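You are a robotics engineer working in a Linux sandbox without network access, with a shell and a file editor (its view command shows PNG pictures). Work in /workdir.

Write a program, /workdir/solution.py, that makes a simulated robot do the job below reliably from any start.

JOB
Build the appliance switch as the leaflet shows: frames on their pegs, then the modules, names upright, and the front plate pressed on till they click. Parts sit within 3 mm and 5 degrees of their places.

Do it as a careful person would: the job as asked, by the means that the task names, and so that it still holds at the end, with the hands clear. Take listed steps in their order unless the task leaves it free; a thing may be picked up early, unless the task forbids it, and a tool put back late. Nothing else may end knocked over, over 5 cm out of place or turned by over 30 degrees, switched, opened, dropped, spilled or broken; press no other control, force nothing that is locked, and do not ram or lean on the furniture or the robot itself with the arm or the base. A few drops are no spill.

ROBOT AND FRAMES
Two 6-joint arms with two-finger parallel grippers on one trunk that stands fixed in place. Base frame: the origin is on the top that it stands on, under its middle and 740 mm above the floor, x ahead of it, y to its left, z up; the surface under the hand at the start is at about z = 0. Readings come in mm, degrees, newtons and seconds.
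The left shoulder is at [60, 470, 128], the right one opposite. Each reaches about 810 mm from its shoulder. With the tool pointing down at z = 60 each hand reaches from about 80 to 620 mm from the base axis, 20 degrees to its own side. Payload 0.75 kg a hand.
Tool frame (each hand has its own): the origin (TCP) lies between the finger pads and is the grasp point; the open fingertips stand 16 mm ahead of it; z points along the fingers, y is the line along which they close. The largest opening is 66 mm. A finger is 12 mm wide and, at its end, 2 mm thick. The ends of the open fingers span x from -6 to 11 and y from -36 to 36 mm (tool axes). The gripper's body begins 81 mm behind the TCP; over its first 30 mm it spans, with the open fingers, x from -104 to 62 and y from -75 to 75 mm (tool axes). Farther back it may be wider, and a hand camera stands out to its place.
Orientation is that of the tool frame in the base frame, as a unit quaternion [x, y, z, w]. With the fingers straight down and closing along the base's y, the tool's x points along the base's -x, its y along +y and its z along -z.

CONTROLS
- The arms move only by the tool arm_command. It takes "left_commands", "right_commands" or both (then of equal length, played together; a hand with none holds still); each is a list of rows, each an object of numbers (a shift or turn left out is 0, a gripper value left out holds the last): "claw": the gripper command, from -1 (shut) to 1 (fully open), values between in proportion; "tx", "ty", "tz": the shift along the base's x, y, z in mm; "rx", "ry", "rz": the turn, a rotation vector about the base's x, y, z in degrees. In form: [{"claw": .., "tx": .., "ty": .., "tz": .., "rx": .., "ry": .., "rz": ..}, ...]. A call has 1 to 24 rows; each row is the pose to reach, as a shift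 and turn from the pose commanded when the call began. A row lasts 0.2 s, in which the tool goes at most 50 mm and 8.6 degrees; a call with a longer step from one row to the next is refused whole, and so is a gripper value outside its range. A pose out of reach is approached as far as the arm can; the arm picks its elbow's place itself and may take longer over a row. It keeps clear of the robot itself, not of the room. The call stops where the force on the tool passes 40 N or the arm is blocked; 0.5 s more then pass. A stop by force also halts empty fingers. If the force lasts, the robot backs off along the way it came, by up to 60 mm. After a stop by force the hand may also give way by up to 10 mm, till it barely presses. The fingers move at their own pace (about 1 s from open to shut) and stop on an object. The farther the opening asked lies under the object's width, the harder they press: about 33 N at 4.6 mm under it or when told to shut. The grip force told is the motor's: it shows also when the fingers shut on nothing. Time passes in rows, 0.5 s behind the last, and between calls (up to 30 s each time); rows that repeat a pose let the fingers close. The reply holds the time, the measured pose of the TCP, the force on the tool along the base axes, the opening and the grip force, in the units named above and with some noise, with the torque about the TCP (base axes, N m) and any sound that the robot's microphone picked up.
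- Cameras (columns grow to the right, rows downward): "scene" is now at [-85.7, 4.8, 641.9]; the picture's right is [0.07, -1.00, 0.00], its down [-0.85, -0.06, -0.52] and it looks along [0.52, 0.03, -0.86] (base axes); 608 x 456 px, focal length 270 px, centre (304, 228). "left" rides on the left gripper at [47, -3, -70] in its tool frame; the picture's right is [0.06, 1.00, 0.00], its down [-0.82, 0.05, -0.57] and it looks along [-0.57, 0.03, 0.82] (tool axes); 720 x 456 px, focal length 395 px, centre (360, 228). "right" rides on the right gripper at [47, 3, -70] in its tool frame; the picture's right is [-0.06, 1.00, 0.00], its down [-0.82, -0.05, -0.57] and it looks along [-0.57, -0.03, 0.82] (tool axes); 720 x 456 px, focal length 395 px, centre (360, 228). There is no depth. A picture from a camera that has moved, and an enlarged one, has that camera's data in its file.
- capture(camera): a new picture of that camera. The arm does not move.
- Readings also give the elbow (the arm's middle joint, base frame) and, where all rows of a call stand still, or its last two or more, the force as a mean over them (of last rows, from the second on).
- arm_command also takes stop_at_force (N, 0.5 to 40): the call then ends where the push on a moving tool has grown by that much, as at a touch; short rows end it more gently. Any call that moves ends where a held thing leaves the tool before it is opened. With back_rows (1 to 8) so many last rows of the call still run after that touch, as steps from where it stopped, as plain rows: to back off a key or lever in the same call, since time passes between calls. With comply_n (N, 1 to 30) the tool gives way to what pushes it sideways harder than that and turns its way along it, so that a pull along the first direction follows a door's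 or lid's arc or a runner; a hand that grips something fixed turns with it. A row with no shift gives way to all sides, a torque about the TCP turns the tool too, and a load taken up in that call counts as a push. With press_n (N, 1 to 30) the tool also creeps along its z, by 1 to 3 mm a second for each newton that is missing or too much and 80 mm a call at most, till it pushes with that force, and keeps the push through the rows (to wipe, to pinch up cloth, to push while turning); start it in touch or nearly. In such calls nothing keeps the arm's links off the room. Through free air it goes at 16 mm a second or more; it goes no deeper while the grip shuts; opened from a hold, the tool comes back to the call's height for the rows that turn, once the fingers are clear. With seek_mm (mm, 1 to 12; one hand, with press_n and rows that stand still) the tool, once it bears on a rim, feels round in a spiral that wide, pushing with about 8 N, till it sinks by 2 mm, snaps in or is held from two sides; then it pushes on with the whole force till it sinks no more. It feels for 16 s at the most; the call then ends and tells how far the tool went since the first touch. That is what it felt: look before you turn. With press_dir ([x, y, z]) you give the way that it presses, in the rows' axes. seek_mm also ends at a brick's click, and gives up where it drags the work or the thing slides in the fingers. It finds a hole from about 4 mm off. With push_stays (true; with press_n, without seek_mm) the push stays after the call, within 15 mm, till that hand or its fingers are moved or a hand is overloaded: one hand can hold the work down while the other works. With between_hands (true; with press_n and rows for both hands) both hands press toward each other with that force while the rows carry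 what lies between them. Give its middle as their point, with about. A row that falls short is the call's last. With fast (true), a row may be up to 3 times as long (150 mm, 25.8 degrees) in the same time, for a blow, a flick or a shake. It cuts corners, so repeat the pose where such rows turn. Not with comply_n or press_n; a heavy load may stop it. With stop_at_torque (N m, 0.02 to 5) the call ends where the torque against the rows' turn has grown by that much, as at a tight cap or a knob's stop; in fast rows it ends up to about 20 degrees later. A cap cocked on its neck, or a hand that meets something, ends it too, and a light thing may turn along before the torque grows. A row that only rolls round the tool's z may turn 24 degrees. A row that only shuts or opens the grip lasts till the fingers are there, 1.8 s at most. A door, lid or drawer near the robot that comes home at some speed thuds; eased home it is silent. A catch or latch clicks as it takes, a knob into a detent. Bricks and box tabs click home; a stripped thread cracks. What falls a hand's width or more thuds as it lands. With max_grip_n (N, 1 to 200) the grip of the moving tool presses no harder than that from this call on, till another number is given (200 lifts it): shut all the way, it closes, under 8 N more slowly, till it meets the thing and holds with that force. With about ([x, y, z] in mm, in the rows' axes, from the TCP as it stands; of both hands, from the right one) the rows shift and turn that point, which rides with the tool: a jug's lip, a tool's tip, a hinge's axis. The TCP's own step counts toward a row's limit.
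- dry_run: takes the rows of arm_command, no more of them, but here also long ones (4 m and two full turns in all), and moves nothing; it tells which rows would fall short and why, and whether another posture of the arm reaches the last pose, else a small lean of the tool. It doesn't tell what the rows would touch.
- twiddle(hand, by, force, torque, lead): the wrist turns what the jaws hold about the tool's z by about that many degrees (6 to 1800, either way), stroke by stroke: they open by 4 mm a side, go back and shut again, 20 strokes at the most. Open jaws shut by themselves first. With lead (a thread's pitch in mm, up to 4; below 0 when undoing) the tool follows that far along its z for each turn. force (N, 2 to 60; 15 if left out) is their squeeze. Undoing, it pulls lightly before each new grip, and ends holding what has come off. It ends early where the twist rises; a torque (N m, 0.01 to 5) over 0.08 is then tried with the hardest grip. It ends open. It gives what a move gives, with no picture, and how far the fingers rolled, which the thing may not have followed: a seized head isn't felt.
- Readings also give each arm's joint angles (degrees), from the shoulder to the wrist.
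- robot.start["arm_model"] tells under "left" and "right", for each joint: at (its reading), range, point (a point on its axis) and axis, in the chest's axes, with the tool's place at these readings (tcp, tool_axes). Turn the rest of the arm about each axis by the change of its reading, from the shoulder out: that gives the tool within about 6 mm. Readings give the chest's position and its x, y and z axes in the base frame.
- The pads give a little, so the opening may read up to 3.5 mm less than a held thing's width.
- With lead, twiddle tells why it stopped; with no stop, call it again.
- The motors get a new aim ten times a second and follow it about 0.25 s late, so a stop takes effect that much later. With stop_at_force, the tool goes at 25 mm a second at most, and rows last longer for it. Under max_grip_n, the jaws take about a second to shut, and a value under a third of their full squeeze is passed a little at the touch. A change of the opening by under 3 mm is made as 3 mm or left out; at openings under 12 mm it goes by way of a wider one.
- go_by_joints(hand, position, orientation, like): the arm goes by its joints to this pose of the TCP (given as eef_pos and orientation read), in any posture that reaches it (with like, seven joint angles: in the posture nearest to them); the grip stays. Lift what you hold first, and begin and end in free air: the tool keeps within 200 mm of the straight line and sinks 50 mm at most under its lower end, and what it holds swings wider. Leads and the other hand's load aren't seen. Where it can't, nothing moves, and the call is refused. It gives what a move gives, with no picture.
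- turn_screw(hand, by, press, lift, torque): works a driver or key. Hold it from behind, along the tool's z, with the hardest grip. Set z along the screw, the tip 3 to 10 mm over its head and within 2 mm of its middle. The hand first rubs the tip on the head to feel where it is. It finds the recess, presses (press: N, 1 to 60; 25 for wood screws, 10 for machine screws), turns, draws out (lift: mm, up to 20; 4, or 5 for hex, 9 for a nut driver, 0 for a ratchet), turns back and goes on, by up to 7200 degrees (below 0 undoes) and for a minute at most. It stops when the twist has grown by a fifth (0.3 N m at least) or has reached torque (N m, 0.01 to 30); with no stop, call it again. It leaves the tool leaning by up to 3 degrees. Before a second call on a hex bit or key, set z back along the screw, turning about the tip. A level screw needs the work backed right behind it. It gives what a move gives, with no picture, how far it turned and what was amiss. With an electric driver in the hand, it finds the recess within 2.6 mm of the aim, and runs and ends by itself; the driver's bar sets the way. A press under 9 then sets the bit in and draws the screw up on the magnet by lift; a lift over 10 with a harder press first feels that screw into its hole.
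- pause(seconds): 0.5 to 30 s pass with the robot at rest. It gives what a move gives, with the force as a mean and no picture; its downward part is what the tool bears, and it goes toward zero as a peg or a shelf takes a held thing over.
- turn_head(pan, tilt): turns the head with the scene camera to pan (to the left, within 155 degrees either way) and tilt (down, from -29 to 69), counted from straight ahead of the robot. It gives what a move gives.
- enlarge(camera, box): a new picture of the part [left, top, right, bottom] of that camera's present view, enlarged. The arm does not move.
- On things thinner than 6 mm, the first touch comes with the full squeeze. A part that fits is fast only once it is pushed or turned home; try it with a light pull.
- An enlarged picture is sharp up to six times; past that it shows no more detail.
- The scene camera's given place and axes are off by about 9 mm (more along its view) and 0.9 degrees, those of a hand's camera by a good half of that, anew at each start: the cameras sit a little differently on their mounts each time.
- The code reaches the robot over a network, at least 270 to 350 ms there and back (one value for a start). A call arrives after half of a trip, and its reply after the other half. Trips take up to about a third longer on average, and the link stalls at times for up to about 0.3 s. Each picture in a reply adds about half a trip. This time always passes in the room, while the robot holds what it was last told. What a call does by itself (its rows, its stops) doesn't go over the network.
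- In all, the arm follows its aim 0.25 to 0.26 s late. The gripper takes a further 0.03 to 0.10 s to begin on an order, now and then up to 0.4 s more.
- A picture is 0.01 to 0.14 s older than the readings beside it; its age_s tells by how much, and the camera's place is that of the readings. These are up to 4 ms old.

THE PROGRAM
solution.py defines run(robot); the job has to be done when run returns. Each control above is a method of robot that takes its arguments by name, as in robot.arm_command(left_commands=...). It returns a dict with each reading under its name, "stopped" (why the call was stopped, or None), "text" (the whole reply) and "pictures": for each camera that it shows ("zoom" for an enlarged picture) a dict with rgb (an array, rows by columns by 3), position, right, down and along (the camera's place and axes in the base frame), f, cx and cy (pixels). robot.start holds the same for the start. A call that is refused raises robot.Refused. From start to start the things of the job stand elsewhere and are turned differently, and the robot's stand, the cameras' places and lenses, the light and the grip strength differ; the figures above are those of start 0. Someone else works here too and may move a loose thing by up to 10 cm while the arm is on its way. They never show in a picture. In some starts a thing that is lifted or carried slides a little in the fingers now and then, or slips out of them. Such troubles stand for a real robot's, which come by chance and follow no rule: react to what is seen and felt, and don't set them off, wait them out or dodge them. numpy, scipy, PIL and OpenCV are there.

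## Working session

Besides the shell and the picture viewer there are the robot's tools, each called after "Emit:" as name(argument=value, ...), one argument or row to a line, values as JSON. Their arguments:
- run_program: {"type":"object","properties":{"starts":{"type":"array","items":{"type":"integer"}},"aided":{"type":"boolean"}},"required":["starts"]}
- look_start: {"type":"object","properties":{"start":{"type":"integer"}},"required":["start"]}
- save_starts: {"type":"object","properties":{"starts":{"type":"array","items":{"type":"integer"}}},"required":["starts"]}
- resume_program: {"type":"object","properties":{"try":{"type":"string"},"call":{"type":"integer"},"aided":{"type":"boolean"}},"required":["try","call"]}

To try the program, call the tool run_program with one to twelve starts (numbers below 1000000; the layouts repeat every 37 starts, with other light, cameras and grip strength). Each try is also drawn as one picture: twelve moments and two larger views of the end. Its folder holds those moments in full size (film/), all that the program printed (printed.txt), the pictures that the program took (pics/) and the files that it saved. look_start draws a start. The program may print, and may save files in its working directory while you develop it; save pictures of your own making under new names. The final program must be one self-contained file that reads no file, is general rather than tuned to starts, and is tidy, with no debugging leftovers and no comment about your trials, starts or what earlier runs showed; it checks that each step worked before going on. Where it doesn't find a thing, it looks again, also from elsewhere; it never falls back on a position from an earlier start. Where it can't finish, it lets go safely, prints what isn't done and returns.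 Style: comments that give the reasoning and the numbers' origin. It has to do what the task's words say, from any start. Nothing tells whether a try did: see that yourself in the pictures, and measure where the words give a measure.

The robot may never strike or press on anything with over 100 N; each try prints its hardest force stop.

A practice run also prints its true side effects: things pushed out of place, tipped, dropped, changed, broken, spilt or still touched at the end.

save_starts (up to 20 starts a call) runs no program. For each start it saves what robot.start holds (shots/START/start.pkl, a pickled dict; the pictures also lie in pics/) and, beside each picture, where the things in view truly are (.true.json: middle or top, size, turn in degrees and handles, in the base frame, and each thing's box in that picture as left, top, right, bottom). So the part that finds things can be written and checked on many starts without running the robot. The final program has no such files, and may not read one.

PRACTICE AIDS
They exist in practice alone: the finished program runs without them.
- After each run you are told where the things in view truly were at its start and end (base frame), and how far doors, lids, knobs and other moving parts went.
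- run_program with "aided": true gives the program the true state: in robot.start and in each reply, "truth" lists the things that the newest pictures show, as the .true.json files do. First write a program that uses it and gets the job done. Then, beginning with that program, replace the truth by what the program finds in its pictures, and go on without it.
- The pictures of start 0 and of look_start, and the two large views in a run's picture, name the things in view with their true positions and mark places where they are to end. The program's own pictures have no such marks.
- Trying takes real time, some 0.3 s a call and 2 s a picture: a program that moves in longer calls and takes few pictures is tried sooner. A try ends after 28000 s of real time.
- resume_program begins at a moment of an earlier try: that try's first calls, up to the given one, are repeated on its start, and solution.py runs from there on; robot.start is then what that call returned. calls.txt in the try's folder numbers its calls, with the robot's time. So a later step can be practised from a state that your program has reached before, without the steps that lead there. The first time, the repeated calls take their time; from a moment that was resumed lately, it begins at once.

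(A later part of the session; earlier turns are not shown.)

```bash
cd /workdir && ls && wc -l src/*.py && cat w/mk.sh && cat runs/024_start64/log.txt | head -250
```

```text
pics
runs
shots
solution.py
src
start0
w
   74 src/a_geom.py
  164 src/b_shapes.py
  266 src/c_vision.py
  191 src/c_wfind.py
  105 src/d_arm.py
  222 src/e_motion.py
  281 src/f_scene.py
  146 src/g_plan.py
  381 src/h_job.py
 1830 total
#!/bin/bash
# usage: mk.sh experiment.py  -> solution.py = src + dev helpers + experiment
cd /workdir; cat src/[a-y]_*.py w/dev.py "$@" > solution.py
box [289.4 -59.5  46. ] -90.51329938837335 n 6 [ 0.9 -0.1 -0.1 -1.8 -0.2 -0.  -0.   0.2 -0.  -1.1 -0.6 -0. ] [-2.1 -0.6  0.2  4.6  1.7 -2.3  0.   0.2  0.  -1.6 -1.   0. ]
leaflet 0.9483122691763971 [ 444. -120.] -88.0
  found plate [251.7 348.    1. ] 61 0 0.83
  found frame [147.   97.6   0.5] 70 1 0.87
  found frame [311.3 147.1   8. ] 90 0 0.75
  found module [ 250.  -248.3   13.9] -78 85 0.91
  found fuse [ 156.8 -342.7   25.8] 72 1 0.9
  found black [ 332.9 -219.9   24.9] -124 1 0.89
  found fuse [ 183.2 -230.4   23.8] 80 2 0.88
  found green [ 365.9 -275.5   26.7] -88 1 0.88
  found red [ 330.1 -353.7   24.9] -75 0 0.86
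  found module [ 440.1 -392.    14.4] 96 84 0.84
  found module [ 229.5 -358.6   14.2] 172 84 0.79
far frame : frame [311.3 147.1   8. ] direct (0.7, 'left', 0, 12) shift None call 23 shot 19
   part 0.8 550 [ 1.2 -1.6  0.4 -0.3 -0.4  0.1]  #19
     at grasp [-0.5 -0.4  0.6  0.  -0.2 -0.3] F [-0.2, 0.6, 2.9] o66.0 c29 
     shut [-1.4 -0.   0.4  0.1  0.1 -0.1] F [-0.1, 1.7, 3.4] o51.0 c30 
   held 0.73 [-1.2  0.2 -0.1 -0.6  0.  -0.3]  #20
   held 0.66 [-0.  -0.1 -0.4 -0.2  0.4 -0. ]  #21
   box 0.81 443 [-1.2 -1.6  0.5 -0.1  0.3 -0.1]  #21
   held 0.64 [ 0.   0.1  0.1  0.2 -0.2  0.1]  #22
   box 0.84 341 [-1.1 -1.2  0.5 -0.5  0.3 -0.1]  #22
     aligned [-0.  -0.  10.1  0.   0.1  0. ] F [-3.8, 7.8, -3.7] o51.0 c39 
     down [ 0.9 -1.   8.2 -0.3 -0.1  0. ] F [0.7, -3.1, 3.2] o51.0 c40 
     down [ 1.4 -0.2  6.4 -0.2 -0.   0.1] F [-1.9, 4.1, 3.7] o51.0 c41 
     down [ 1.3 -0.1  6.3 -0.1 -0.1  0.2] F [3.4, -4.5, 9.3] o51.0 c42 
     down [ 1.2 -0.   6.2 -0.2 -0.   0.2] F [4.8, -5.9, 9.6] o51.0 c43 
     8 N [0.2 1.  0.5 0.5 0.2 0.1] F [-4.4, 7.1, 0.9] o51.0 c44 
   box 0.89 440 [-1.1 -1.7  0.5 -0.3  0.3 -0. ]  #23
   placed 0.66 536 [-0.4 -0.1  0.3  1.1 -0.2 -0.2] False  #23
near frame : frame [147.   97.6   0.5] direct (0.4, 'right', 180, 6) shift None call 48 shot 24
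   part 0.84 567 [ 3.9  3.4 -0.1 -0.6 -0.8  0. ]  #24
     at grasp [ 0.3 -0.9 -0.8 -0.1  0.  -0.1] F [1.6, 11.1, -0.4] o66.0 c57 
     shut [-0.2 -1.7 -0.6 -0.3 -0.   0.2] F [1.7, 10.6, 0.1] o51.0 c58 
   held 0.74 [ 0.7  0.1 -0.8  0.1  0.2 -0.1]  #25
  travel lacks 2.5
   held 0.6 [ 0.1 -0.1 -0.3 -0.1  0.3 -0. ]  #26
   box 0.74 575 [-0.7  2.7  0.6  0.1  0.3  0. ]  #26
   held 0.63 [-0.1  0.1  0.2  0.1 -0.2  0.2]  #27
   box 0.58 687 [-0.5  2.6  0.8  0.2  0.2 -0. ]  #27
     aligned [ 0.3 -0.4  9.4 -0.2  0.  -0.1] F [4.1, 9.2, -1.4] o51.0 c70 
     down [ 0.2 -0.2  6.6  0.2 -0.   0.3] F [-0.5, -0.4, 2.5] o51.0 c71 
     down [ 0.3 -0.4  6.1  0.2 -0.   0.3] F [0.1, 0.0, 7.3] o51.0 c72 
     down [ 0.7 -0.8  5.3 -0.  -0.3  0.1] F [1.8, 1.8, 1.8] o51.0 c73 
     8 N [-0.3 -1.7  0.8 -0.2 -0.  -0.1] F [-0.4, -0.4, 0.2] o51.0 c74 
   box 0.71 851 [-0.6  2.5  0.6  0.2  0.3 -0. ]  #28
   placed 0.7 586 [ 1.1 -0.2 -0.6  0.7 -0.5  0. ] False  #28
red switch : red [ 330.1 -353.7   24.9] direct (0.2, 'right', 180, 0) shift None call 78 shot 29
   part 0.91 241 [ 3.2  0.2 -1.2 -0.2 -0.4 -0.2]  #29
     at grasp [-1.3 -0.4  0.3  0.2  0.   0.4] F [-2.7, -1.6, 0.7] o47.8 c85 
     shut [-1.1 -0.2  0.1  0.2  0.   0.4] F [-1.7, -0.4, 0.0] o32.8 c86 
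   held 0.81 [ 0.2  0.   0.2 -0.2 -0.1 -0. ]  #30
DROP [307.  -47.4  97.8] -82.6397872028936 31
!! red switch: test drop
  found plate [253.  348.   -2.5] 61 0 0.77
  found fuse [ 182.2 -232.    23.8] 80 0 0.9
  found black [ 331.8 -219.8   24.1] -124 1 0.86
  found fuse [ 156.9 -344.6   23.3] 72 2 0.85
  found module [ 439.6 -392.4   13. ] 91 85 0.84
  found module [ 228.7 -359.2   14.3] 174 84 0.84
  found green [ 365.9 -276.3   23.7] -88 0 0.83
  box hunt 0.45 51 [225.1   0.9  73. ] 89 9 -1.3
  box hunt 0.46 115 [244.1 -81.1  72.1] -178 64 4.6
  box hunt 0.44 153 [243.8 -37.   74.8] -175 61 6.8
  box hunt 0.45 138 [246.6 -15.7  65.9] 170 58 -4.7
  box hunt 0.53 183 [ 256.4 -114.7   70.1] -92 47 -4.0
  box hunt 0.46 206 [257.1 -20.4  73.5] 93 61 1.8
  box hunt 0.46 116 [295.2 -79.8  72.1] -177 57 3.5
  box hunt 0.45 96 [303.3  -4.1  73.9] 62 8 -2.7
  box hunt 0.73 75 [320.5 -26.6  65.1] 45 85 -0.5
  box hunt 0.58 100 [319.9 -13.7  77.6] 61 7 1.2
  box hunt 0.78 91 [321.7 -26.2  66.1] 45 86 0.7
  box hunt 0.44 84 [327.7 -21.1  63.2] 51 62 -3.3
  box hunt 0.53 89 [356.9 -92.6  82.3] -20 48 9.3
  box hunt 0.53 86 [360.4 -76.6  78.6] -21 48 8.7
  box hunt 0.44 75 [363.7 -54.5  76.2] -8 43 9.7
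  box hunt 0.43 75 [364.2 -43.8  75.4] 0 43 9.5
  box hunt 0.47 121 [ 388.7 -116.5   58.5] -1 43 25.3
  box hunt 0.44 75 [365.6 -55.1  74.4] -3 43 7.6
  found module [321.7 -26.2  66.1] 45 86 0.78
  found plate [253.  349.1   1.2] 61 1 0.78
  found black [ 334.1 -218.4   23.1] -124 1 0.92
  found module [ 157.6 -341.9   25.9] 72 1 0.91
  found fuse [ 183.3 -229.5   24.2] 80 1 0.87
  found module [ 250.7 -247.8   14.8] -72 84 0.85
  found green [ 367.3 -274.5   25.1] -87 0 0.85
  found module [ 230.3 -358.1   14.5] 171 84 0.79
  found module [ 440.  -388.4   13. ] 93 84 0.76
  box hunt 0.42 66 [208.  -23.9  62.3] 1 69 7.1
  box hunt 0.47 124 [219.  -40.1  78.2] -141 87 13.1
  box hunt 0.41 131 [231.1  -3.2  62.5] -89 65 -4.5
  box hunt 0.52 148 [242.8 -78.9  76.3] -173 60 10.9
  box hunt 0.44 146 [243.7 -38.8  74.8] 175 61 10.3
  box hunt 0.43 138 [246.7 -15.3  65.4] 170 59 -4.9
  box hunt 0.51 103 [ 267.7 -112.6   72.2] 177 41 -2.5
  box hunt 0.5 98 [260.  -71.8  66.2] -87 55 -6.6
  box hunt 0.53 96 [260.5 -44.6  55.7] -89 51 -18.5
  box hunt 0.49 190 [257.1 -19.7  74.6] 93 61 3.2
  box hunt 0.73 97 [ 300.3 -123.3   72.8] 90 3 -3.3
  box hunt 0.47 102 [295.6 -80.5  71.7] -179 57 3.0
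  box hunt 0.46 39 [ 308.4 -123.5   75.8] 90 11 -1.9
  box hunt 0.47 78 [ 317.7 -112.2   74.6] -178 56 2.2
  box hunt 0.78 92 [321.4 -26.   66.5] 45 86 1.0
  box hunt 0.8 91 [321.5 -26.2  66.5] 47 86 1.1
  box hunt 0.56 96 [ 325.3 -123.5   75.6] -90 64 -2.5
  box hunt 0.79 92 [321.4 -26.   66.5] 46 86 0.9
  box hunt 0.48 39 [346.2  25.9  28.6] 37 71 -32.0
  box hunt 0.4 124 [361.5 -85.7  68.9] 0 13 -0.1
  box hunt 0.47 75 [362.4 -65.9  77.6] -7 43 11.0
  box hunt 0.43 75 [365.2 -43.3  74.2] -1 43 6.9
  box hunt 0.44 83 [360.    4.4  74.6] 0 42 6.8
  box hunt 0.47 73 [382.1  -4.   57.4] 7 43 -0.5
  found module [321.5 -26.2  66.5] 47 86 0.8
red switch : module [321.5 -26.2  66.5] direct None shift (10.3, 'left', 45, 180, 42, array([376., 260.]), 150) call 134 shot 62
   anew module 0.67 0.58  #62
red switch : module [ 157.6 -341.9   25.9] direct (1.8, 'right', 0, 0) shift None call 137 shot 63
   part 0.95 138 [ 2.3 -2.5 -2.6 -0.3 -0.7  0.1]  #63
   it is fuse  #63
red switch : module [ 250.7 -247.8   14.8] direct None shift (6.9, 'right', 45, 0, -48, array([  88., -280.]), -60) call 140 shot 64
   part 0.82 169 [ 1.   1.5 -0.8  0.5  0.4 -0.3]  #64
     at grasp [ 0.1 -0.5 -0.8  0.   0.3 -0.3] F [1.0, 0.0, 3.7] o58.0 c146 
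     shut [-0.   0.  -0.9  0.3 -0.   0.1] F [2.1, -0.1, 3.9] o43.8 c147 
   held 0.64 [-0.8  0.4  2.   0.7  2.2  0.5]  #65
   held 0.65 [ 0.  -0.  -0.2 -0.4 -0.2 -0.2]  #66
     down [ 0.   0.1  6.1 -0.   0.1  0.2] F [0.6, -2.0, 1.8] o43.8 c155 
     down [ 0.6 -0.6  2.7 -0.2 -0.1 -0.1] F [0.6, -0.5, 2.0] o43.8 c156 
     down [ 0.2 -0.5  0.2 -0.2  0.2 -0.1] F [0.4, -0.5, 7.6] o43.8 c157 
     down [ 0.2 -0.4  0.4 -0.3 -0.2  0.2] F [-0.7, 0.6, 13.2] o43.8 c158 
     down [ 0.3 -0.6  0.3 -0.3 -0.2  0.2] F [-0.6, 2.2, 12.3] o43.8 c159 
red switch : module [  88.3 -280.6   22.3] direct (0.3, 'right', 180, 0) shift None call 163 shot 67
   part 0.97 142 [1.1 0.3 1.3 0.2 0.  0.5]  #67
   it is fuse  #67
red switch : module [ 232.6 -360.6   11.9] direct None shift (13.5, 'right', 45, 0, -84, array([ 235.9, -354.2]), -30) call 166 shot 68
   anew module 0.64 0.64  #68
   part 0.64 162 [-0.2  3.8  1.4  0.2 -0.  -0.1]  #68
     at grasp [-0.6 -0.2 -0.3 -0.1  0.1  0.5] F [3.1, 3.6, -1.8] o57.9 c172 
     shut [-0.8 -0.3 -0.3 -0.1  0.1  0.5] F [2.5, 4.1, 0.0] o43.8 c173 
   held 0.91 [ 0.7  0.  -0.4  0.2  0.5  0.6]  #69
   held 0.97 [ 0.  -0.  -0.1 -0.  -0.1 -0. ]  #70
     down [-0.3 -0.5  3.3 -0.2  0.  -0.1] F [1.8, 0.0, 3.0] o43.8 c179 
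     down [-0.7 -0.6  1.1  0.   0.1 -0.3] F [-1.4, 0.8, 17.8] o43.8 c180 
     down [-0.4 -0.4  1.  -0.  -0.1 -0.2] F [-3.6, -2.6, 19.8] o43.8 c181 
     down [-0.1 -0.1  0.9  0.1 -0.1 -0. ] F [-6.8, -3.2, 25.8] o43.8 c182 
red switch : module [ 235.8 -354.4   12.9] direct None shift (5.6, 'right', 45, 180, 42, array([ 232., -352.]), 150) call 186 shot 71
   anew module 0.71 0.71  #71
   part 0.71 140 [-0.1  2.1 -1.5  0.1  0.  -0.4]  #71
     at grasp [-0.4  0.6 -0.1  0.2 -0.   0.2] F [3.9, 1.0, -3.4] o57.9 c193 
     shut [-0.4  0.4 -0.1  0.2 -0.   0.2] F [1.9, 1.3, 0.2] o43.8 c194 
   held 0.75 [-0.9  0.5 -1.  -0.4 -0.8 -0. ]  #72
   held 0.81 [-0.1 -3.1  4.9  0.2  5.8  0.1]  #73
     down [-0.2  0.7  4.1 -0.2  0.2  0.1] F [0.9, 0.2, 3.4] o43.8 c202 
     down [ 0.1  0.5 -1.2 -0.4  0.2 -0.1] F [0.8, 0.9, 1.9] o43.8 c203 
     down [-0.3  1.4 -4.4 -0.1  0.2 -0.3] F [1.5, -0.6, 8.9] o43.8 c204 
     down [-0.5  1.8 -4.6  0.1  0.4 -0.6] F [1.5, -1.2, 22.6] o43.8 c205 
     down [-0.5  2.1 -4.1  0.2  0.5 -0.6] F [0.3, -0.2, 19.6] o43.8 c206 
red switch : module [ 231.5 -349.9   17.9] direct (1.3, 'right', 180, 0) shift None call 210 shot 74
   part 0.95 142 [ 3.1  0.1  5.6 -0.3 -0.4 -0.1]  #74
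   it is fuse  #74
black switch : black [ 335.2 -216.9   22.3] direct (0.4, 'right', 0, 0) shift None call 212 shot 75
   part 0.94 228 [ 1.   0.6  1.2  0.6 -0.7  0.1]  #75
     at grasp [-0.2 -0.9 -0.2 -0.1  0.  -0.2] F [1.0, 0.8, 2.9] o47.8 c216 
     shut [-0.3 -1.  -0.8  0.1 -0.   0.2] F [-0.3, -1.4, 3.6] o32.8 c217 
   held 0.8 [ 0.3 -0.  -0.9  0.1 -0.3  0.3]  #76
   held 0.78 [-0.  -0.   0.1  0.1  0.1  0. ]  #77
   box 0.66 813 [-1.   1.6  0.7  0.6  0.2  0.1]  #77
   row 0.43 243 [ 0.5  0.3 -0.2 -0.1  0.  -0.3]  #77
!! black switch: the right arm stopped: stopped in row 1 (right hand): the force on the tool passed its limit at 40 N (the readings are from after the stop); the commanded pose is now the measured one
   held 0.83 [-0.2  0.  -1.   0.   0.3 -0. ]  #78
     down [ 0.2 -1.4  4.  -0.1 -0.1 -0.1] F [0.7, 0.9, 3.1] o32.8 c230 
     down [ 1.  -0.1  1.5  0.4 -0.4  0.3] F [-0.1, -0.4, 8.0] o32.8 c231 
     down [ 1.1 -0.   1.5  0.3 -0.3  0.3] F [-4.3, -5.2, 8.8] o32.8 c232 
     down [ 1.2  0.1  1.6  0.4 -0.5  0.3] F [-1.8, -2.3, 10.6] o32.8 c233 
black switch : black [ 341.2 -207.9   23.6] direct (1.0, 'right', 0, 0) shift None call 237 shot 79
   part 0.95 230 [-0.4 -3.3  0.  -0.7  0.6  0.6]  #79
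     at grasp [ 0.  -0.7  0.2  0.  -0.1 -0.1] F [-2.3, -1.4, 0.4] o47.8 c241 
     shut [ 0.5 -0.4  0.2  0.  -0.2 -0.1] F [-1.6, -1.1, 1.9] o32.8 c242 
   held 0.87 [-0.   0.   0.4  0.   0.1  0.3]  #80
   held 0.78 [-0.1  0.   0.1 -0.  -0.  -0. ]  #81
   box 0.66 819 [-1.   1.6  0.7  0.6  0.2  0.1]  #81
   row 0.42 244 [ 0.6  0.2 -0.1 -0.   0.  -0.3]  #81
   held 0.75 [-0.1  0.1 -0.4 -0.8  0.5  0.3]  #82
   box 0.61 899 [-1.   1.9  0.8  0.7  0.3  0.2]  #82
   row 0.4 311 [ 0.5  0.3 -0.1 -0.   0.  -0.4]  #82
!! black switch: the right arm stopped: stopped in row 1 (right hand): the force on the tool passed its limit at 40 N (the readings are from after the stop); the commanded pose is now the measured one
   held 0.82 [ 0.3  0.1 -1.1 -0.6  2.9  0.1]  #83
     down [-0.7 -0.2  5.2  0.1 -0.  -0.1] F [0.0, 0.5, 3.9] o32.8 c260 
     down [ 0.2  0.7  5.4  0.2 -0.1 -0.1] F [0.3, 0.2, 11.4] o32.8 c261 
     down [ 0.4  0.8  5.4  0.2 -0.2 -0.1] F [0.5, 0.1, 11.4] o32.8 c262 
black switch : black [ 340.4 -207.2   27.4] direct (1.0, 'right', 0, 0) shift None call 266 shot 84
   part 0.93 222 [-1.1 -0.4 -3.7 -0.5  0.3  0.5]  #84
     at grasp [-0.5  0.3  0.5  0.2  0.  -0. ] F [0.7, 2.2, 2.9] o47.8 c271 
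     shut [-0.5 -1.2  0.1 -0.2  0.   0.1] F [0.3, 1.0, 3.3] o32.8 c272 
   held 0.87 [-1.1  0.   0.7 -0.1 -0.1  0.2]  #85
   held 0.82 [-0.   0.   0.1 -0.  -0.  -0. ]  #86
   box 0.66 821 [-0.9  1.5  0.4  0.6  0.3  0.1]  #86
   row 0.43 243 [ 0.5  0.  -0.3  0.   0.  -0.2]  #86
   held 0.77 [ 0.  -0.  -0.1 -0.  -0.1  0. ]  #87
   box 0.61 905 [-1.   1.7  0.8  0.6  0.4  0.2]  #87
   row 0.38 315 [ 0.5  0.3 -0.  -0.1  0.  -0.3]  #87
!! black switch: the right arm stopped: stopped in row 9 (right hand): the force on the tool passed its limit at 40 N (the readings are from after the stop); the commanded pose is now the measured one
   held 0.82 [ 0.3  0.1 -0.8 -0.8  3.   0.1]  #88
     down [ 0.2  0.6  4.9  0.1 -0.2  0. ] F [-0.3, 0.6, 2.1] o32.8 c291 
     down [-0.1  0.3  1.6  0.1 -0.3 -0. ] F [1.0, 0.0, 2.4] o32.8 c292 
     down [ 0.1  0.5  1.1  0.1 -0.2  0.1] F [-1.5, -1.5, 8.5] o32.8 c293 
     down [ 0.3  0.4  1.2  0.2 -0.5  0.1] F [-4.9, -3.3, 8.8] o32.8 c294 
black switch : black [ 340.3 -207.6   23.2] direct (1.0, 'right', 0, 0) shift None call 298 shot 89
   part 0.95 231 [-0.4 -0.5  0.3 -0.6  0.6  0.1]  #89
     at grasp [ 0.7 -0.  -0.5 -0.1 -0.2 -0.1] F [1.2, 0.6, 3.0] o47.8 c302 
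     shut [-0.1  0.1 -1.   0.   0.   0.2] F [1.0, 0.1, 5.7] o32.8 c303 
   held 0.84 [-0.4  0.  -0.5 -0.1 -0.   0.2]  #90
   held 0.8 [ 0.  -0.  -0.1  0.1 -0.  -0.1]  #91
   box 0.65 809 [-1.   1.6  0.4  0.6  0.2  0.1]  #91
   row 0.4 222 [ 0.4  0.2 -0.2  0.   0.  -0.1]  #91
   held 0.8 [-0.1  0.1 -0.2 -0.6  0.   0.2]  #92
   box 0.6 902 [-0.8  1.8  0.8  0.7  0.3  0.2]  #92
   row 0.41 309 [ 0.4  0.2 -0.  -0.1 -0.  -0.2]  #92
!! black switch: the right arm stopped: stopped in row 9 (right hand): the force on the tool passed its limit at 41 N (the readings are from after the stop); the commanded pose is now the measured one
   held 0.81 [-0.   0.1 -0.4 -0.6  0.9  0.2]  #93
     down [-0.9 -0.3  5.7 -0.1 -0.1  0.2] F [-0.1, 0.6, 3.1] o32.9 c319 
     down [-0.3 -0.1  1.7  0.1 -0.2  0. ] F [1.2, 1.6, 2.6] o32.9 c320 
     down [-0.2  1.3  1.3  0.5 -0.1  0. ] F [-4.5, -2.5, 5.5] o32.9 c321 
     down [-0.2  1.4  1.3  0.3 -0.2  0.1] F [-1.4, -0.3, 11.8] o32.9 c322 
black switch : black [ 339.8 -206.5   23.3] direct (1.0, 'right', 180, 0) shift None call 326 shot 94
   part 0.86 229 [ 2.3  1.5  0.2 -0.4  0.1  0.1]  #94
     at grasp [ 0.8  0.1  0.3 -0.  -0.1  0.2] F [5.8, 4.5, -2.1] o47.8 c334 
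     shut [ 0.7  0.1  0.5 -0.  -0.1  0.2] F [5.4, 3.8, 0.0] o32.8 c335 
   held 0.87 [-1.  -0.   4.3  0.1  1.1  0.1]  #95
   held 0.78 [ 0. -0. -0.  0.  0.  0.]  #96
   box 0.7 827 [ 1.1 -0.5  0.7 -0.1  0.1  0.2]  #96
   row 0.74 186 [ 0.4  0.9  0.1  0.   0.  -0.3]  #96
   held 0.73 [ -2.7  -0.1  -4.    1.8 -20.8   0.2]  #97
   box 0.64 972 [ 1.  -0.5  0.8 -0.1  0.1  0.2]  #97
   row 0.71 251 [ 0.5  0.9 -0.2 -0.   0.1 -0.1]  #97
     aligned [-2.7 -1.7 15.3 -0.7  0.8  0.3] F [8.2, 15.4, -1.3] o33.0 c348 
     8 N [-1.6 -1.3  8.2 -0.7  0.7  0.1] F [-1.1, -2.4, 10.7] o33.0 c349 
     8 N [-1.  -1.2  6.8 -0.5  0.7  0.1] F [-2.2, 0.0, 18.5] o32.9 c350 
     12 N [-0.7 -0.4  6.3 -0.1  0.4 -0. ] F [-7.7, -10.6, 20.1] o32.9 c351 
     16 N [-0.9  0.7  5.7  0.1  0.4 -0.1] F [-4.4, -3.1, 26.4] o32.9 c352 
     20 N [-0.9  1.3  5.1  0.6  0.3  0. ] F [-6.0, -0.8, 32.8] o32.9 c353 
     22 N [-0.7  1.   0.6  0.5  0.4  0. ] F [-16.8, -19.5, 26.1] o32.9 c354 ['heard: snap']
   box 0.54 1092 [ 1.4 -0.6  1.1 -0.   0.3  0.2]  #98
   row 0.59 397 [ 0.4  0.9 -0.1 -0.1  0.  -0.1]  #98
   placed 0.94 180 [-0.6  0.3  1.7 -0.2 -3.   0.1] True  #98
blue switch : module [ 440.  -388.4   13. ] direct None shift (13.6, 'right', 45, 180, 84, array([ 415.9, -426.2]), -30) call 358 shot 99
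   part 0.84 162 [ 1.6 -1.   1.  -0.5  0.2 -0.7]  #99
     at grasp [-0.3  0.4 -0.7 -0.1  0.2  0.1] F [-6.0, -1.5, 0.4] o57.9 c369 
     shut [ 1.1 -0.  -0.4 -0.2 -0.1 -0.1] F [-0.5, 0.0, -0.4] o43.8 c370 
   held 0.82 [-1.6  0.  -0.6 -0.  -0.  -0.1]  #100
   held 0.81 [-0.  0.  0. -0.  0. -0.]  #101
     down [ 0.1 -1.3  7.1 -0.  -0.2  0.3] F [0.7, -1.1, 2.7] o43.8 c378 
```

```bash
cd /workdir && cat src/h_job.py
```

```text
# ---------------------------------------------------------------------------------------------
# The job. Each pass of the main loop does one thing for the first slot that isn't done, and any
# trouble leads back to that loop with empty hands.
# ---------------------------------------------------------------------------------------------

# Aims (mm) for further tries at a place, in case the pictures are a little off.
DITHER = [(0, 0), (0, 0), (1.1, 0), (-1.1, 0), (0, 1.1), (0, -1.1)]
FIRM = 28.0         # N that click most modules home; one that needs more is gripped anew first
HARDEST = 37.0      # N by the reading; the robot stops and backs off at 40
ROUNDS, PASSES = 3, 8   # a slot takes up to 5 passes if all goes well, and 3 more for each slip


def height(arm, T):
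    """How far the fingertips are above where tool pose T has them."""
    return (apply(arm.T, TIP) - apply(T, TIP))[2]


def lower(arm, T, floor):
    """Goes down toward T in 4 mm steps, which press with under 10 N, to a height or a standstill."""
    stalls = 0
    while height(arm, T) > floor and stalls < 2:
        before = height(arm, T)
        arm.follow(arm.line(arm.T, shifted(T, Z * (before - 4)), 2), touching=True)
        stalls = stalls + 1 if height(arm, T) > before - 1 else 0
        status(arm, "down", T)  #DEV
    return height(arm, T)


def press(arm, T, hardest, floor=-np.inf):
    """Pushes down till a click or a height, harder each time that nothing gives.

    The arm is soft sideways, so under load it drifts and would wedge a module in its window; a
    side force of up to a quarter of the push steers against that.
    """
    force, aside = 8.0, np.zeros(3)
    while not arm.clicked and force <= hardest and height(arm, T) > floor:
        before = height(arm, T)
        arm.push(aside - force * Z, arm.reading_for(shifted(T, Z * before)))
        status(arm, "%d N" % force, T)  #DEV
        if arm.force > HARDEST:
            break
        aside -= (apply(arm.T, TIP) - apply(T, TIP)) * (0.8, 0.8, 0)
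        aside *= min(1, force / 4 / (norm(aside) + 1e-6))
        if height(arm, T) > before - 2:
            force += 4 if arm.force < HARDEST - 5 else 2


class Job(Planner):
    def __init__(self, robot):
        super().__init__(robot)
        self.hold = None        # the hold in use
        self.part = None        # the part in the fingers, if any
        self.held = None        # that part's pose in the tool's axes
        self.surveys = 0
        self.dropped = False    # whether a part has ever got away from the fingers

    def forget_clicks(self):
        self.left.clicked = self.right.clicked = False

    @property
    def load(self):
        return moved(SHAPES[self.part.kind], self.held)

    def look_at_held(self):
        """Sees how the part sits in the fingers now; it may slide along them and tip between them."""
        arm, shape = self.hold.arm, SHAPES[self.part.kind]
        picture, T, things = arm.look(), arm.T, self.things()
        prior = belief((4, 1.5, 4, 2, 8, 3), T[:3, :3])
        match = refine(picture, shape, T @ self.held, prior, things)
        if match.score < 0.65:
            guesses = [T @ pose(TIP + Z * slide, rot(Y * tip)) @ pose(-TIP) @ self.held
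                       for slide in (0, 4) for tip in (-12, 0, 12)]
            match = max(match, search(picture, shape, guesses, 6, prior, things),
                        key=lambda match: match.score)
        note("held", shape, match)  #DEV
        say("   held", round(match.score, 2), gap(inv(T) @ match.T, self.held))  #DEV
        if match.score > 0.42:
            self.held = inv(T) @ match.T
        elif not self.gripping():   # in the hand's shade a white part may well not show
            raise Trouble("the %s is not in the fingers" % self.part.kind)
        picture.blockers += moved(shape, T @ self.held)
        return picture

    def entry(self):
        """How far above its seat the held part first meets something: a frame its pegs, a module
        the frame, and the fingertips that reach through the plate the modules' heads."""
        if self.part.family == "plate":
            tips = apply(inv(self.held), [TIP - 5 * X, TIP + 5 * X])
            return FRAME_TOP + HEAD - tips[:, 2].min()
        return PEG if self.part.family == "frame" else BODY

    def sight_assembly(self, picture, slot, last=None):
        """The box's pose as this picture has it, and as it would be judging by the slot's row alone:
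        a frame has 0.9 mm of play on its pegs, as much as a module may miss its window by."""
        shape, cover = self.assembly(slot), moved(slot.solids, self.box if last is None else last)
        if last is None:
            match = search(picture, shape, [self.box], 9, belief((4, 4, 3, 0.7, 0.7, 0.7)), cover)
        else:
            match = refine(picture, shape, last, belief((1.5, 1.5, 1, 0.4, 0.4, 0.4)), cover)
        note("box", shape, match)  #DEV
        say("   box", round(match.score, 2), match.points, gap(match.T, self.box))  #DEV
        if match.score < 0.3:
            if last is None:
                self.box_seen = False
                raise Trouble("the box is not seen from over the %s's place" % slot.name)
            match.T = last
        if slot.frame is None:
            return match.T, match.T
        row = [solid for other in self.slots if slot.frame in (other, other.frame)
               and other is not slot for solid in other.solids]
        fine = refine(picture, row, match.T, belief((0.7, 0.7, 0.3, 0.2, 0.2, 0.5)),
                      moved(BOX, match.T) + cover, reaches=(4, 3, 2.5, 2))
        note("row", row, fine)  #DEV
        say("   row", round(fine.score, 2), fine.points, gap(fine.T, match.T))  #DEV
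        return match.T, fine.T

    def close_on(self, T):
        """Brings the open fingers along their own line to tool pose T, and shuts them."""
        arm, grip = self.hold.arm, self.hold.grip
        arm.move(T @ pose((0, 0, -16)), 1.5, 15, tries=3)
        arm.move(T, 1.0, 5, tries=3, touching=True)
        status(arm, "at grasp", T)  #DEV
        if arm.off(T) > 3.5:
            raise Trouble("the fingers do not get round the part")
        arm.open_to(0)
        status(arm, "shut", T)  #DEV
        if not self.gripping():
            raise Trouble("the fingers shut to %.0f mm, not %.0f" % (arm.opening, grip.width))

    def gripping(self):
        return -4.5 < self.hold.arm.opening - self.hold.grip.width < 2

    def let_go(self):
        """Takes the load off, opens a little and draws the fingers back along their own line."""
        arm = self.hold.arm
        self.part = None
        arm.push(0 * Z, arm.q)
        T = arm.T
        if arm.opening > 5:
            arm.open_to(max(arm.opening, self.hold.grip.loose))
        arm.move(T @ pose((0, 0, -14)), 4, 5, tries=1, touching=True)
        arm.move(T @ BACK, 8, tries=1)

    def take(self, hold, part):
        """Picks a part up, unless a close look shows that it isn't as planned for."""
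        arm, shape = self.use(hold.arm), SHAPES[part.kind]
        part.failed.append(hold)
        self.travel(arm, part.T @ hold.tool @ BACK, opening=hold.grip.wide)
        picture, things = arm.look(), self.things(part)
        match = search(picture, shape, [part.T], 16, belief((8, 8, 4, 2, 2, 5)), things)
        if match.score < SURE + 0.1:
            kind, other = recognise(picture, part.family, footprint(part.T), things)
            say("   anew", kind, round(other.score, 2), round(match.score, 2))  #DEV
            if other.score > max(match.score + 0.08, SURE):
                part.kind, part.T = kind, other.T
                return False
        note("part", shape, match)  #DEV
        change = gap(match.T, part.T)
        say("   part", round(match.score, 2), match.points, change)  #DEV
        if match.score < 0.48:
            self.loose = []
            raise Trouble("the %s is no longer where it was" % part.kind)
        planned = part.kind, self.pick_cost(hold, part, things)
        # Most of the change is the arm's own error hereabouts, which the neighbours share.
        for other in self.loose:
            if norm((other.T - match.T)[:3, 3]) < 110 and norm(change[:3]) < 15:
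                other.T = shifted(other.T, change[:3])
        part.T = match.T
        if part.family == "module" and part.upright:
            kind, T = identify(picture, part.T)
            if kind == "module":
                if part.kind == "module":
                    raise Trouble("a module's face is not made out")
            elif kind != part.kind or angle(T[:3, 0], part.T[:3, 0]) > 90:
                part.kind, part.T, part.failed = kind, T, []
                say("   it is", kind)  #DEV
                return False
        if norm(change[3:]) > 12 or self.pick_cost(hold, part, self.things(part)) > planned[1] + 5:
            part.failed.pop()
            return False
        self.hold, T = hold, part.T @ hold.tool
        self.close_on(T)
        self.loose.remove(part)
        self.part, self.held = part, inv(hold.tool)
        arm.move(shifted(T, Z * 10), 4, 5, tries=1, touching=True)
        arm.move(shifted(T, Z * 28), 6, 12, tries=1)
        self.look_at_held()
        return True

    def set_down(self, place):
        arm, part = self.hold.arm, self.part
        self.travel(arm, shifted(place @ inv(self.held), Z * 25), self.load)
        self.look_at_held()
        T = place @ inv(self.held)
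        arm.move(shifted(T, Z * 9), 2, 8, tries=2)
        if lower(arm, T, -12) > 9:
            arm.move(shifted(T, Z * 30), 6, 8, tries=1, touching=True)
            self.bare[np.linalg.norm(GRID - place[:2, 3], axis=-1) < 60] = 0
            raise Trouble("something lies where the %s was to be set down" % part.kind)
        part.T, part.failed, part.moves = arm.T @ self.held, [], part.moves + 1
        self.loose.append(part)
        self.let_go()

    def insert(self, slot, goal):
        """Lines the held part up over its slot by pictures, and lowers it; where it meets a rim
        it is lifted and lined up again."""
        arm, part, entry = self.hold.arm, self.part, self.entry()
        local = inv(self.box) @ goal
        self.forget_clicks()
        sabotage(self, slot, goal)  #DEV
        self.travel(arm, shifted(goal @ inv(self.held), Z * (entry + 28)), self.load, 2)
        box, row = self.sight_assembly(self.look_at_held(), slot)
        for aside in DITHER:
            arm.move(shifted(row @ local @ inv(self.held), Z * (entry + 4)), 1.2, 8, tries=3)
            box, row = self.sight_assembly(self.look_at_held(), slot, box)
            T, entry = row @ pose((*aside, 0)) @ local @ inv(self.held), self.entry()
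            arm.move(shifted(T, Z * (entry + 2)), 0.6, 3, tries=6)
            status(arm, "aligned", T)  #DEV
            if part.family == "plate":
                break
            floor = entry - 5 if part.family == "module" else 1.5
            if lower(arm, T, floor) > floor:
                press(arm, T, 12, floor)
            if height(arm, T) < floor + 1:
                break
            arm.follow([shifted(T, Z * (entry + 4))], touching=True)
        else:
            raise Trouble("the %s does not go in" % slot.name)
        slot.filled, self.part = True, None
        if part.family == "module":
            press(arm, T, FIRM, -4)
        self.let_go()
        self.inspect(arm, slot, box)

    def inspect(self, arm, slot, box=None):
        """Measures how a slot's part sits. One that is off its place counts as loose again."""
        picture, shape = arm.look(), SHAPES[slot.kind]
        slot.home = slot.kind != "frame" and (self.left.clicked or self.right.clicked)
        box, row = self.sight_assembly(picture, slot, box)
        lifts = (0,) if slot.home else {"frame": (0, 8), "plate": (0, 4, 9)}.get(slot.kind, (0, 7, 14))
        match = search(picture, shape, [shifted(row @ slot.nominal, Z * lift) for lift in lifts], 6,
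                       belief((3, 3, 4, 3, 3, 3)), moved(self.assembly(slot), box))
        note("placed", shape, match)  #DEV
        off = gap(inv(row) @ match.T, slot.nominal)
        say("   placed", round(match.score, 2), match.points, off, slot.home)  #DEV
        aside, tilt = (2.5, 4) if slot.frame is None else (5, 15)   # a module may lean in its window
        seen = match.score > 0.4
        in_line = seen and norm(off[:2]) < aside and norm(off[3:]) < tilt
        if slot.kind == "frame":
            slot.home = in_line and off[2] < 2 and norm(off[3:]) < 2.5
        elif not slot.home and len(slot.tried) > 4 and in_line and off[2] < 1.2:
            print("%s: it sits flush after the hardest presses, but no click was heard" % slot.name)
            slot.home = True
        if slot.home:
            slot.local = slot.nominal
        elif slot.kind != "frame" and in_line:
            slot.local = inv(row) @ match.T
        elif slot.frame is not None and not seen and len(slot.tried) < 2:
            slot.local = shifted(slot.nominal, Z * 8)   # where modules come to rest before the click
        else:
            slot.filled, slot.local, slot.tried, self.dropped = False, slot.nominal, [], True
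            if seen:
                self.loose.append(Part(slot.kind, match.T))
            raise Trouble("the %s does not sit right" % slot.name)
        return row

    def push_home(self, slot):
        """Presses a part that is in its slot: the plate with shut fingers on its middle bar, a
        module by the ends of its head, so that its rocker isn't touched."""
        grip = SHUT if slot.kind == "plate" else FITTING["module"][0]
        holds = self.fitting_holds(slot, [grip])
        if not holds:
            raise Trouble("no arm reaches the %s" % slot.name)
        _, hold, goal = min(holds, key=lambda option: option[0] + 4 * sum(
            option[1].resembles(other) for other in slot.tried))
        slot.tried.append(hold)
        arm, tool = self.use(hold.arm), inv(self.box @ slot.nominal) @ goal @ hold.tool
        self.travel(arm, self.box @ slot.local @ tool @ BACK, opening=grip.wide, within=2)
        row = self.inspect(arm, slot)
        if slot.home:
            return
        self.hold, T = hold, row @ slot.nominal @ tool
        if slot.kind == "plate":
            arm.open_to(0)
            arm.move(shifted(T, Z * (slot.local[2, 3] + 6)), 1.2, 8)
            lower(arm, T, -3)
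        else:
            self.close_on(row @ slot.local @ tool)
        press(arm, T, FIRM + 8 * len(slot.tried), -4)
        self.let_go()
        arm.open_to(grip.wide)
        self.inspect(arm, slot)

    def advance(self, slot):
        """Does the next thing for a slot."""
        if not self.box_seen:
            return self.find_box()
        if slot.filled:
            return self.push_home(slot)
        # What lies on the box has to go first; a module of unknown kind may turn out to be the one.
        family = family_of(slot.kind)
        parts = [part for part in self.loose if part.family == family]
        parts = ([part for part in parts if part.T[2, 3] > BOX_TOP]
                 or [part for part in parts if part.kind == slot.kind]
                 or [part for part in parts if part.kind == "module"])
        # Nothing more is fitted while a dropped part may lie unseen in the way.
        if not parts or self.dropped and self.missing(family):
            self.surveys += 1
            return self.survey(self.surveys - 1)
        part = min(parts, key=lambda part: (len(part.failed), not part.upright,
                                            norm((part.T - self.box)[:2, 3])))
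        direct = self.plan_fitting(part, slot) if part.kind in (slot.kind, "module") else None
        shift = None if direct and direct[0] < 5 else self.plan_shifting(part, slot)
        say(slot.name, ":", part.kind, part.T[:3, 3], "direct", direct and (round(direct[0], 1), direct[1].arm.name, direct[1].flip, direct[1].lean), "shift", shift and (round(shift[0], 1), shift[1].arm.name, shift[1].grip.width, shift[1].flip, shift[1].lean, shift[2][:2, 3], round(heading(shift[2][:3, 0]))), "call", len(TRACE), "shot", len(SHOTS))  #DEV
        if direct and (not shift or direct[0] < shift[0] + 3 + 3 * part.moves):
            if self.take(direct[1], part):
                self.insert(slot, direct[2])
        elif not shift:
            self.loose = []
            raise Trouble("no hold was found for the %s" % part.kind)
        elif self.take(shift[1], part):
            self.set_down(shift[2])

    def recover(self, slot):
        """Empties the hand: what it still holds is set down, and what it has lost is looked for."""
        if self.part is not None:
            self.hold.arm.open_to(0)
            if self.gripping():
                plan = self.plan_shifting(self.part, slot, self.hold)
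                return self.set_down(plan[2] if plan else self.part.T)
            self.loose, self.dropped = [], True
        self.let_go()

    def attempt(self, step, slot):
        """Runs a step with empty hands, and tells whether it went without trouble."""
        try:
            if self.hold is not None:
                self.recover(slot)
                self.hold = None
            step(slot)
            self.hold = None
            return True
        except Trouble as trouble:
            print("%s: %s" % (slot.name, trouble))
            return False

    def withdraw(self, _):
        for arm in self.arms:
            self.park(arm)

    def build(self):
        """Frames, modules, plate. Within each stage the order is free, so a slot that gives trouble
        waits for the next round, when what lay in its part's way may be gone."""
        if self.left.robot.start["t"] > 900:  #DEV
            for slot in self.slots[:10]: slot.filled = slot.home = True  #DEV
        for family in ("frame", "module", "plate"):
            if family == STOP: break  #DEV
            stage = [slot for slot in self.slots if family_of(slot.kind) == family]
            for slot in stage * ROUNDS:
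                self.forget_clicks()
                for _ in range(PASSES):
                    if not slot.home:
                        self.attempt(self.advance, slot)
            if not all(slot.home for slot in stage):
                break
        for _ in range(PASSES):
            if self.attempt(self.withdraw, stage[-1]):
                break


def run(robot):
    resumed(robot)  #DEV
    job = Job(robot)
    try:  #DEV
        job.build()  #DEV
    finally: dump(box=job.box, leaflet=job.leaflet)  #DEV
    #FINAL job.build()
    missing = [slot.name for slot in job.slots if not slot.home]
    print("Not done: " + ", ".join(missing) if missing else "The switch is built.")
```

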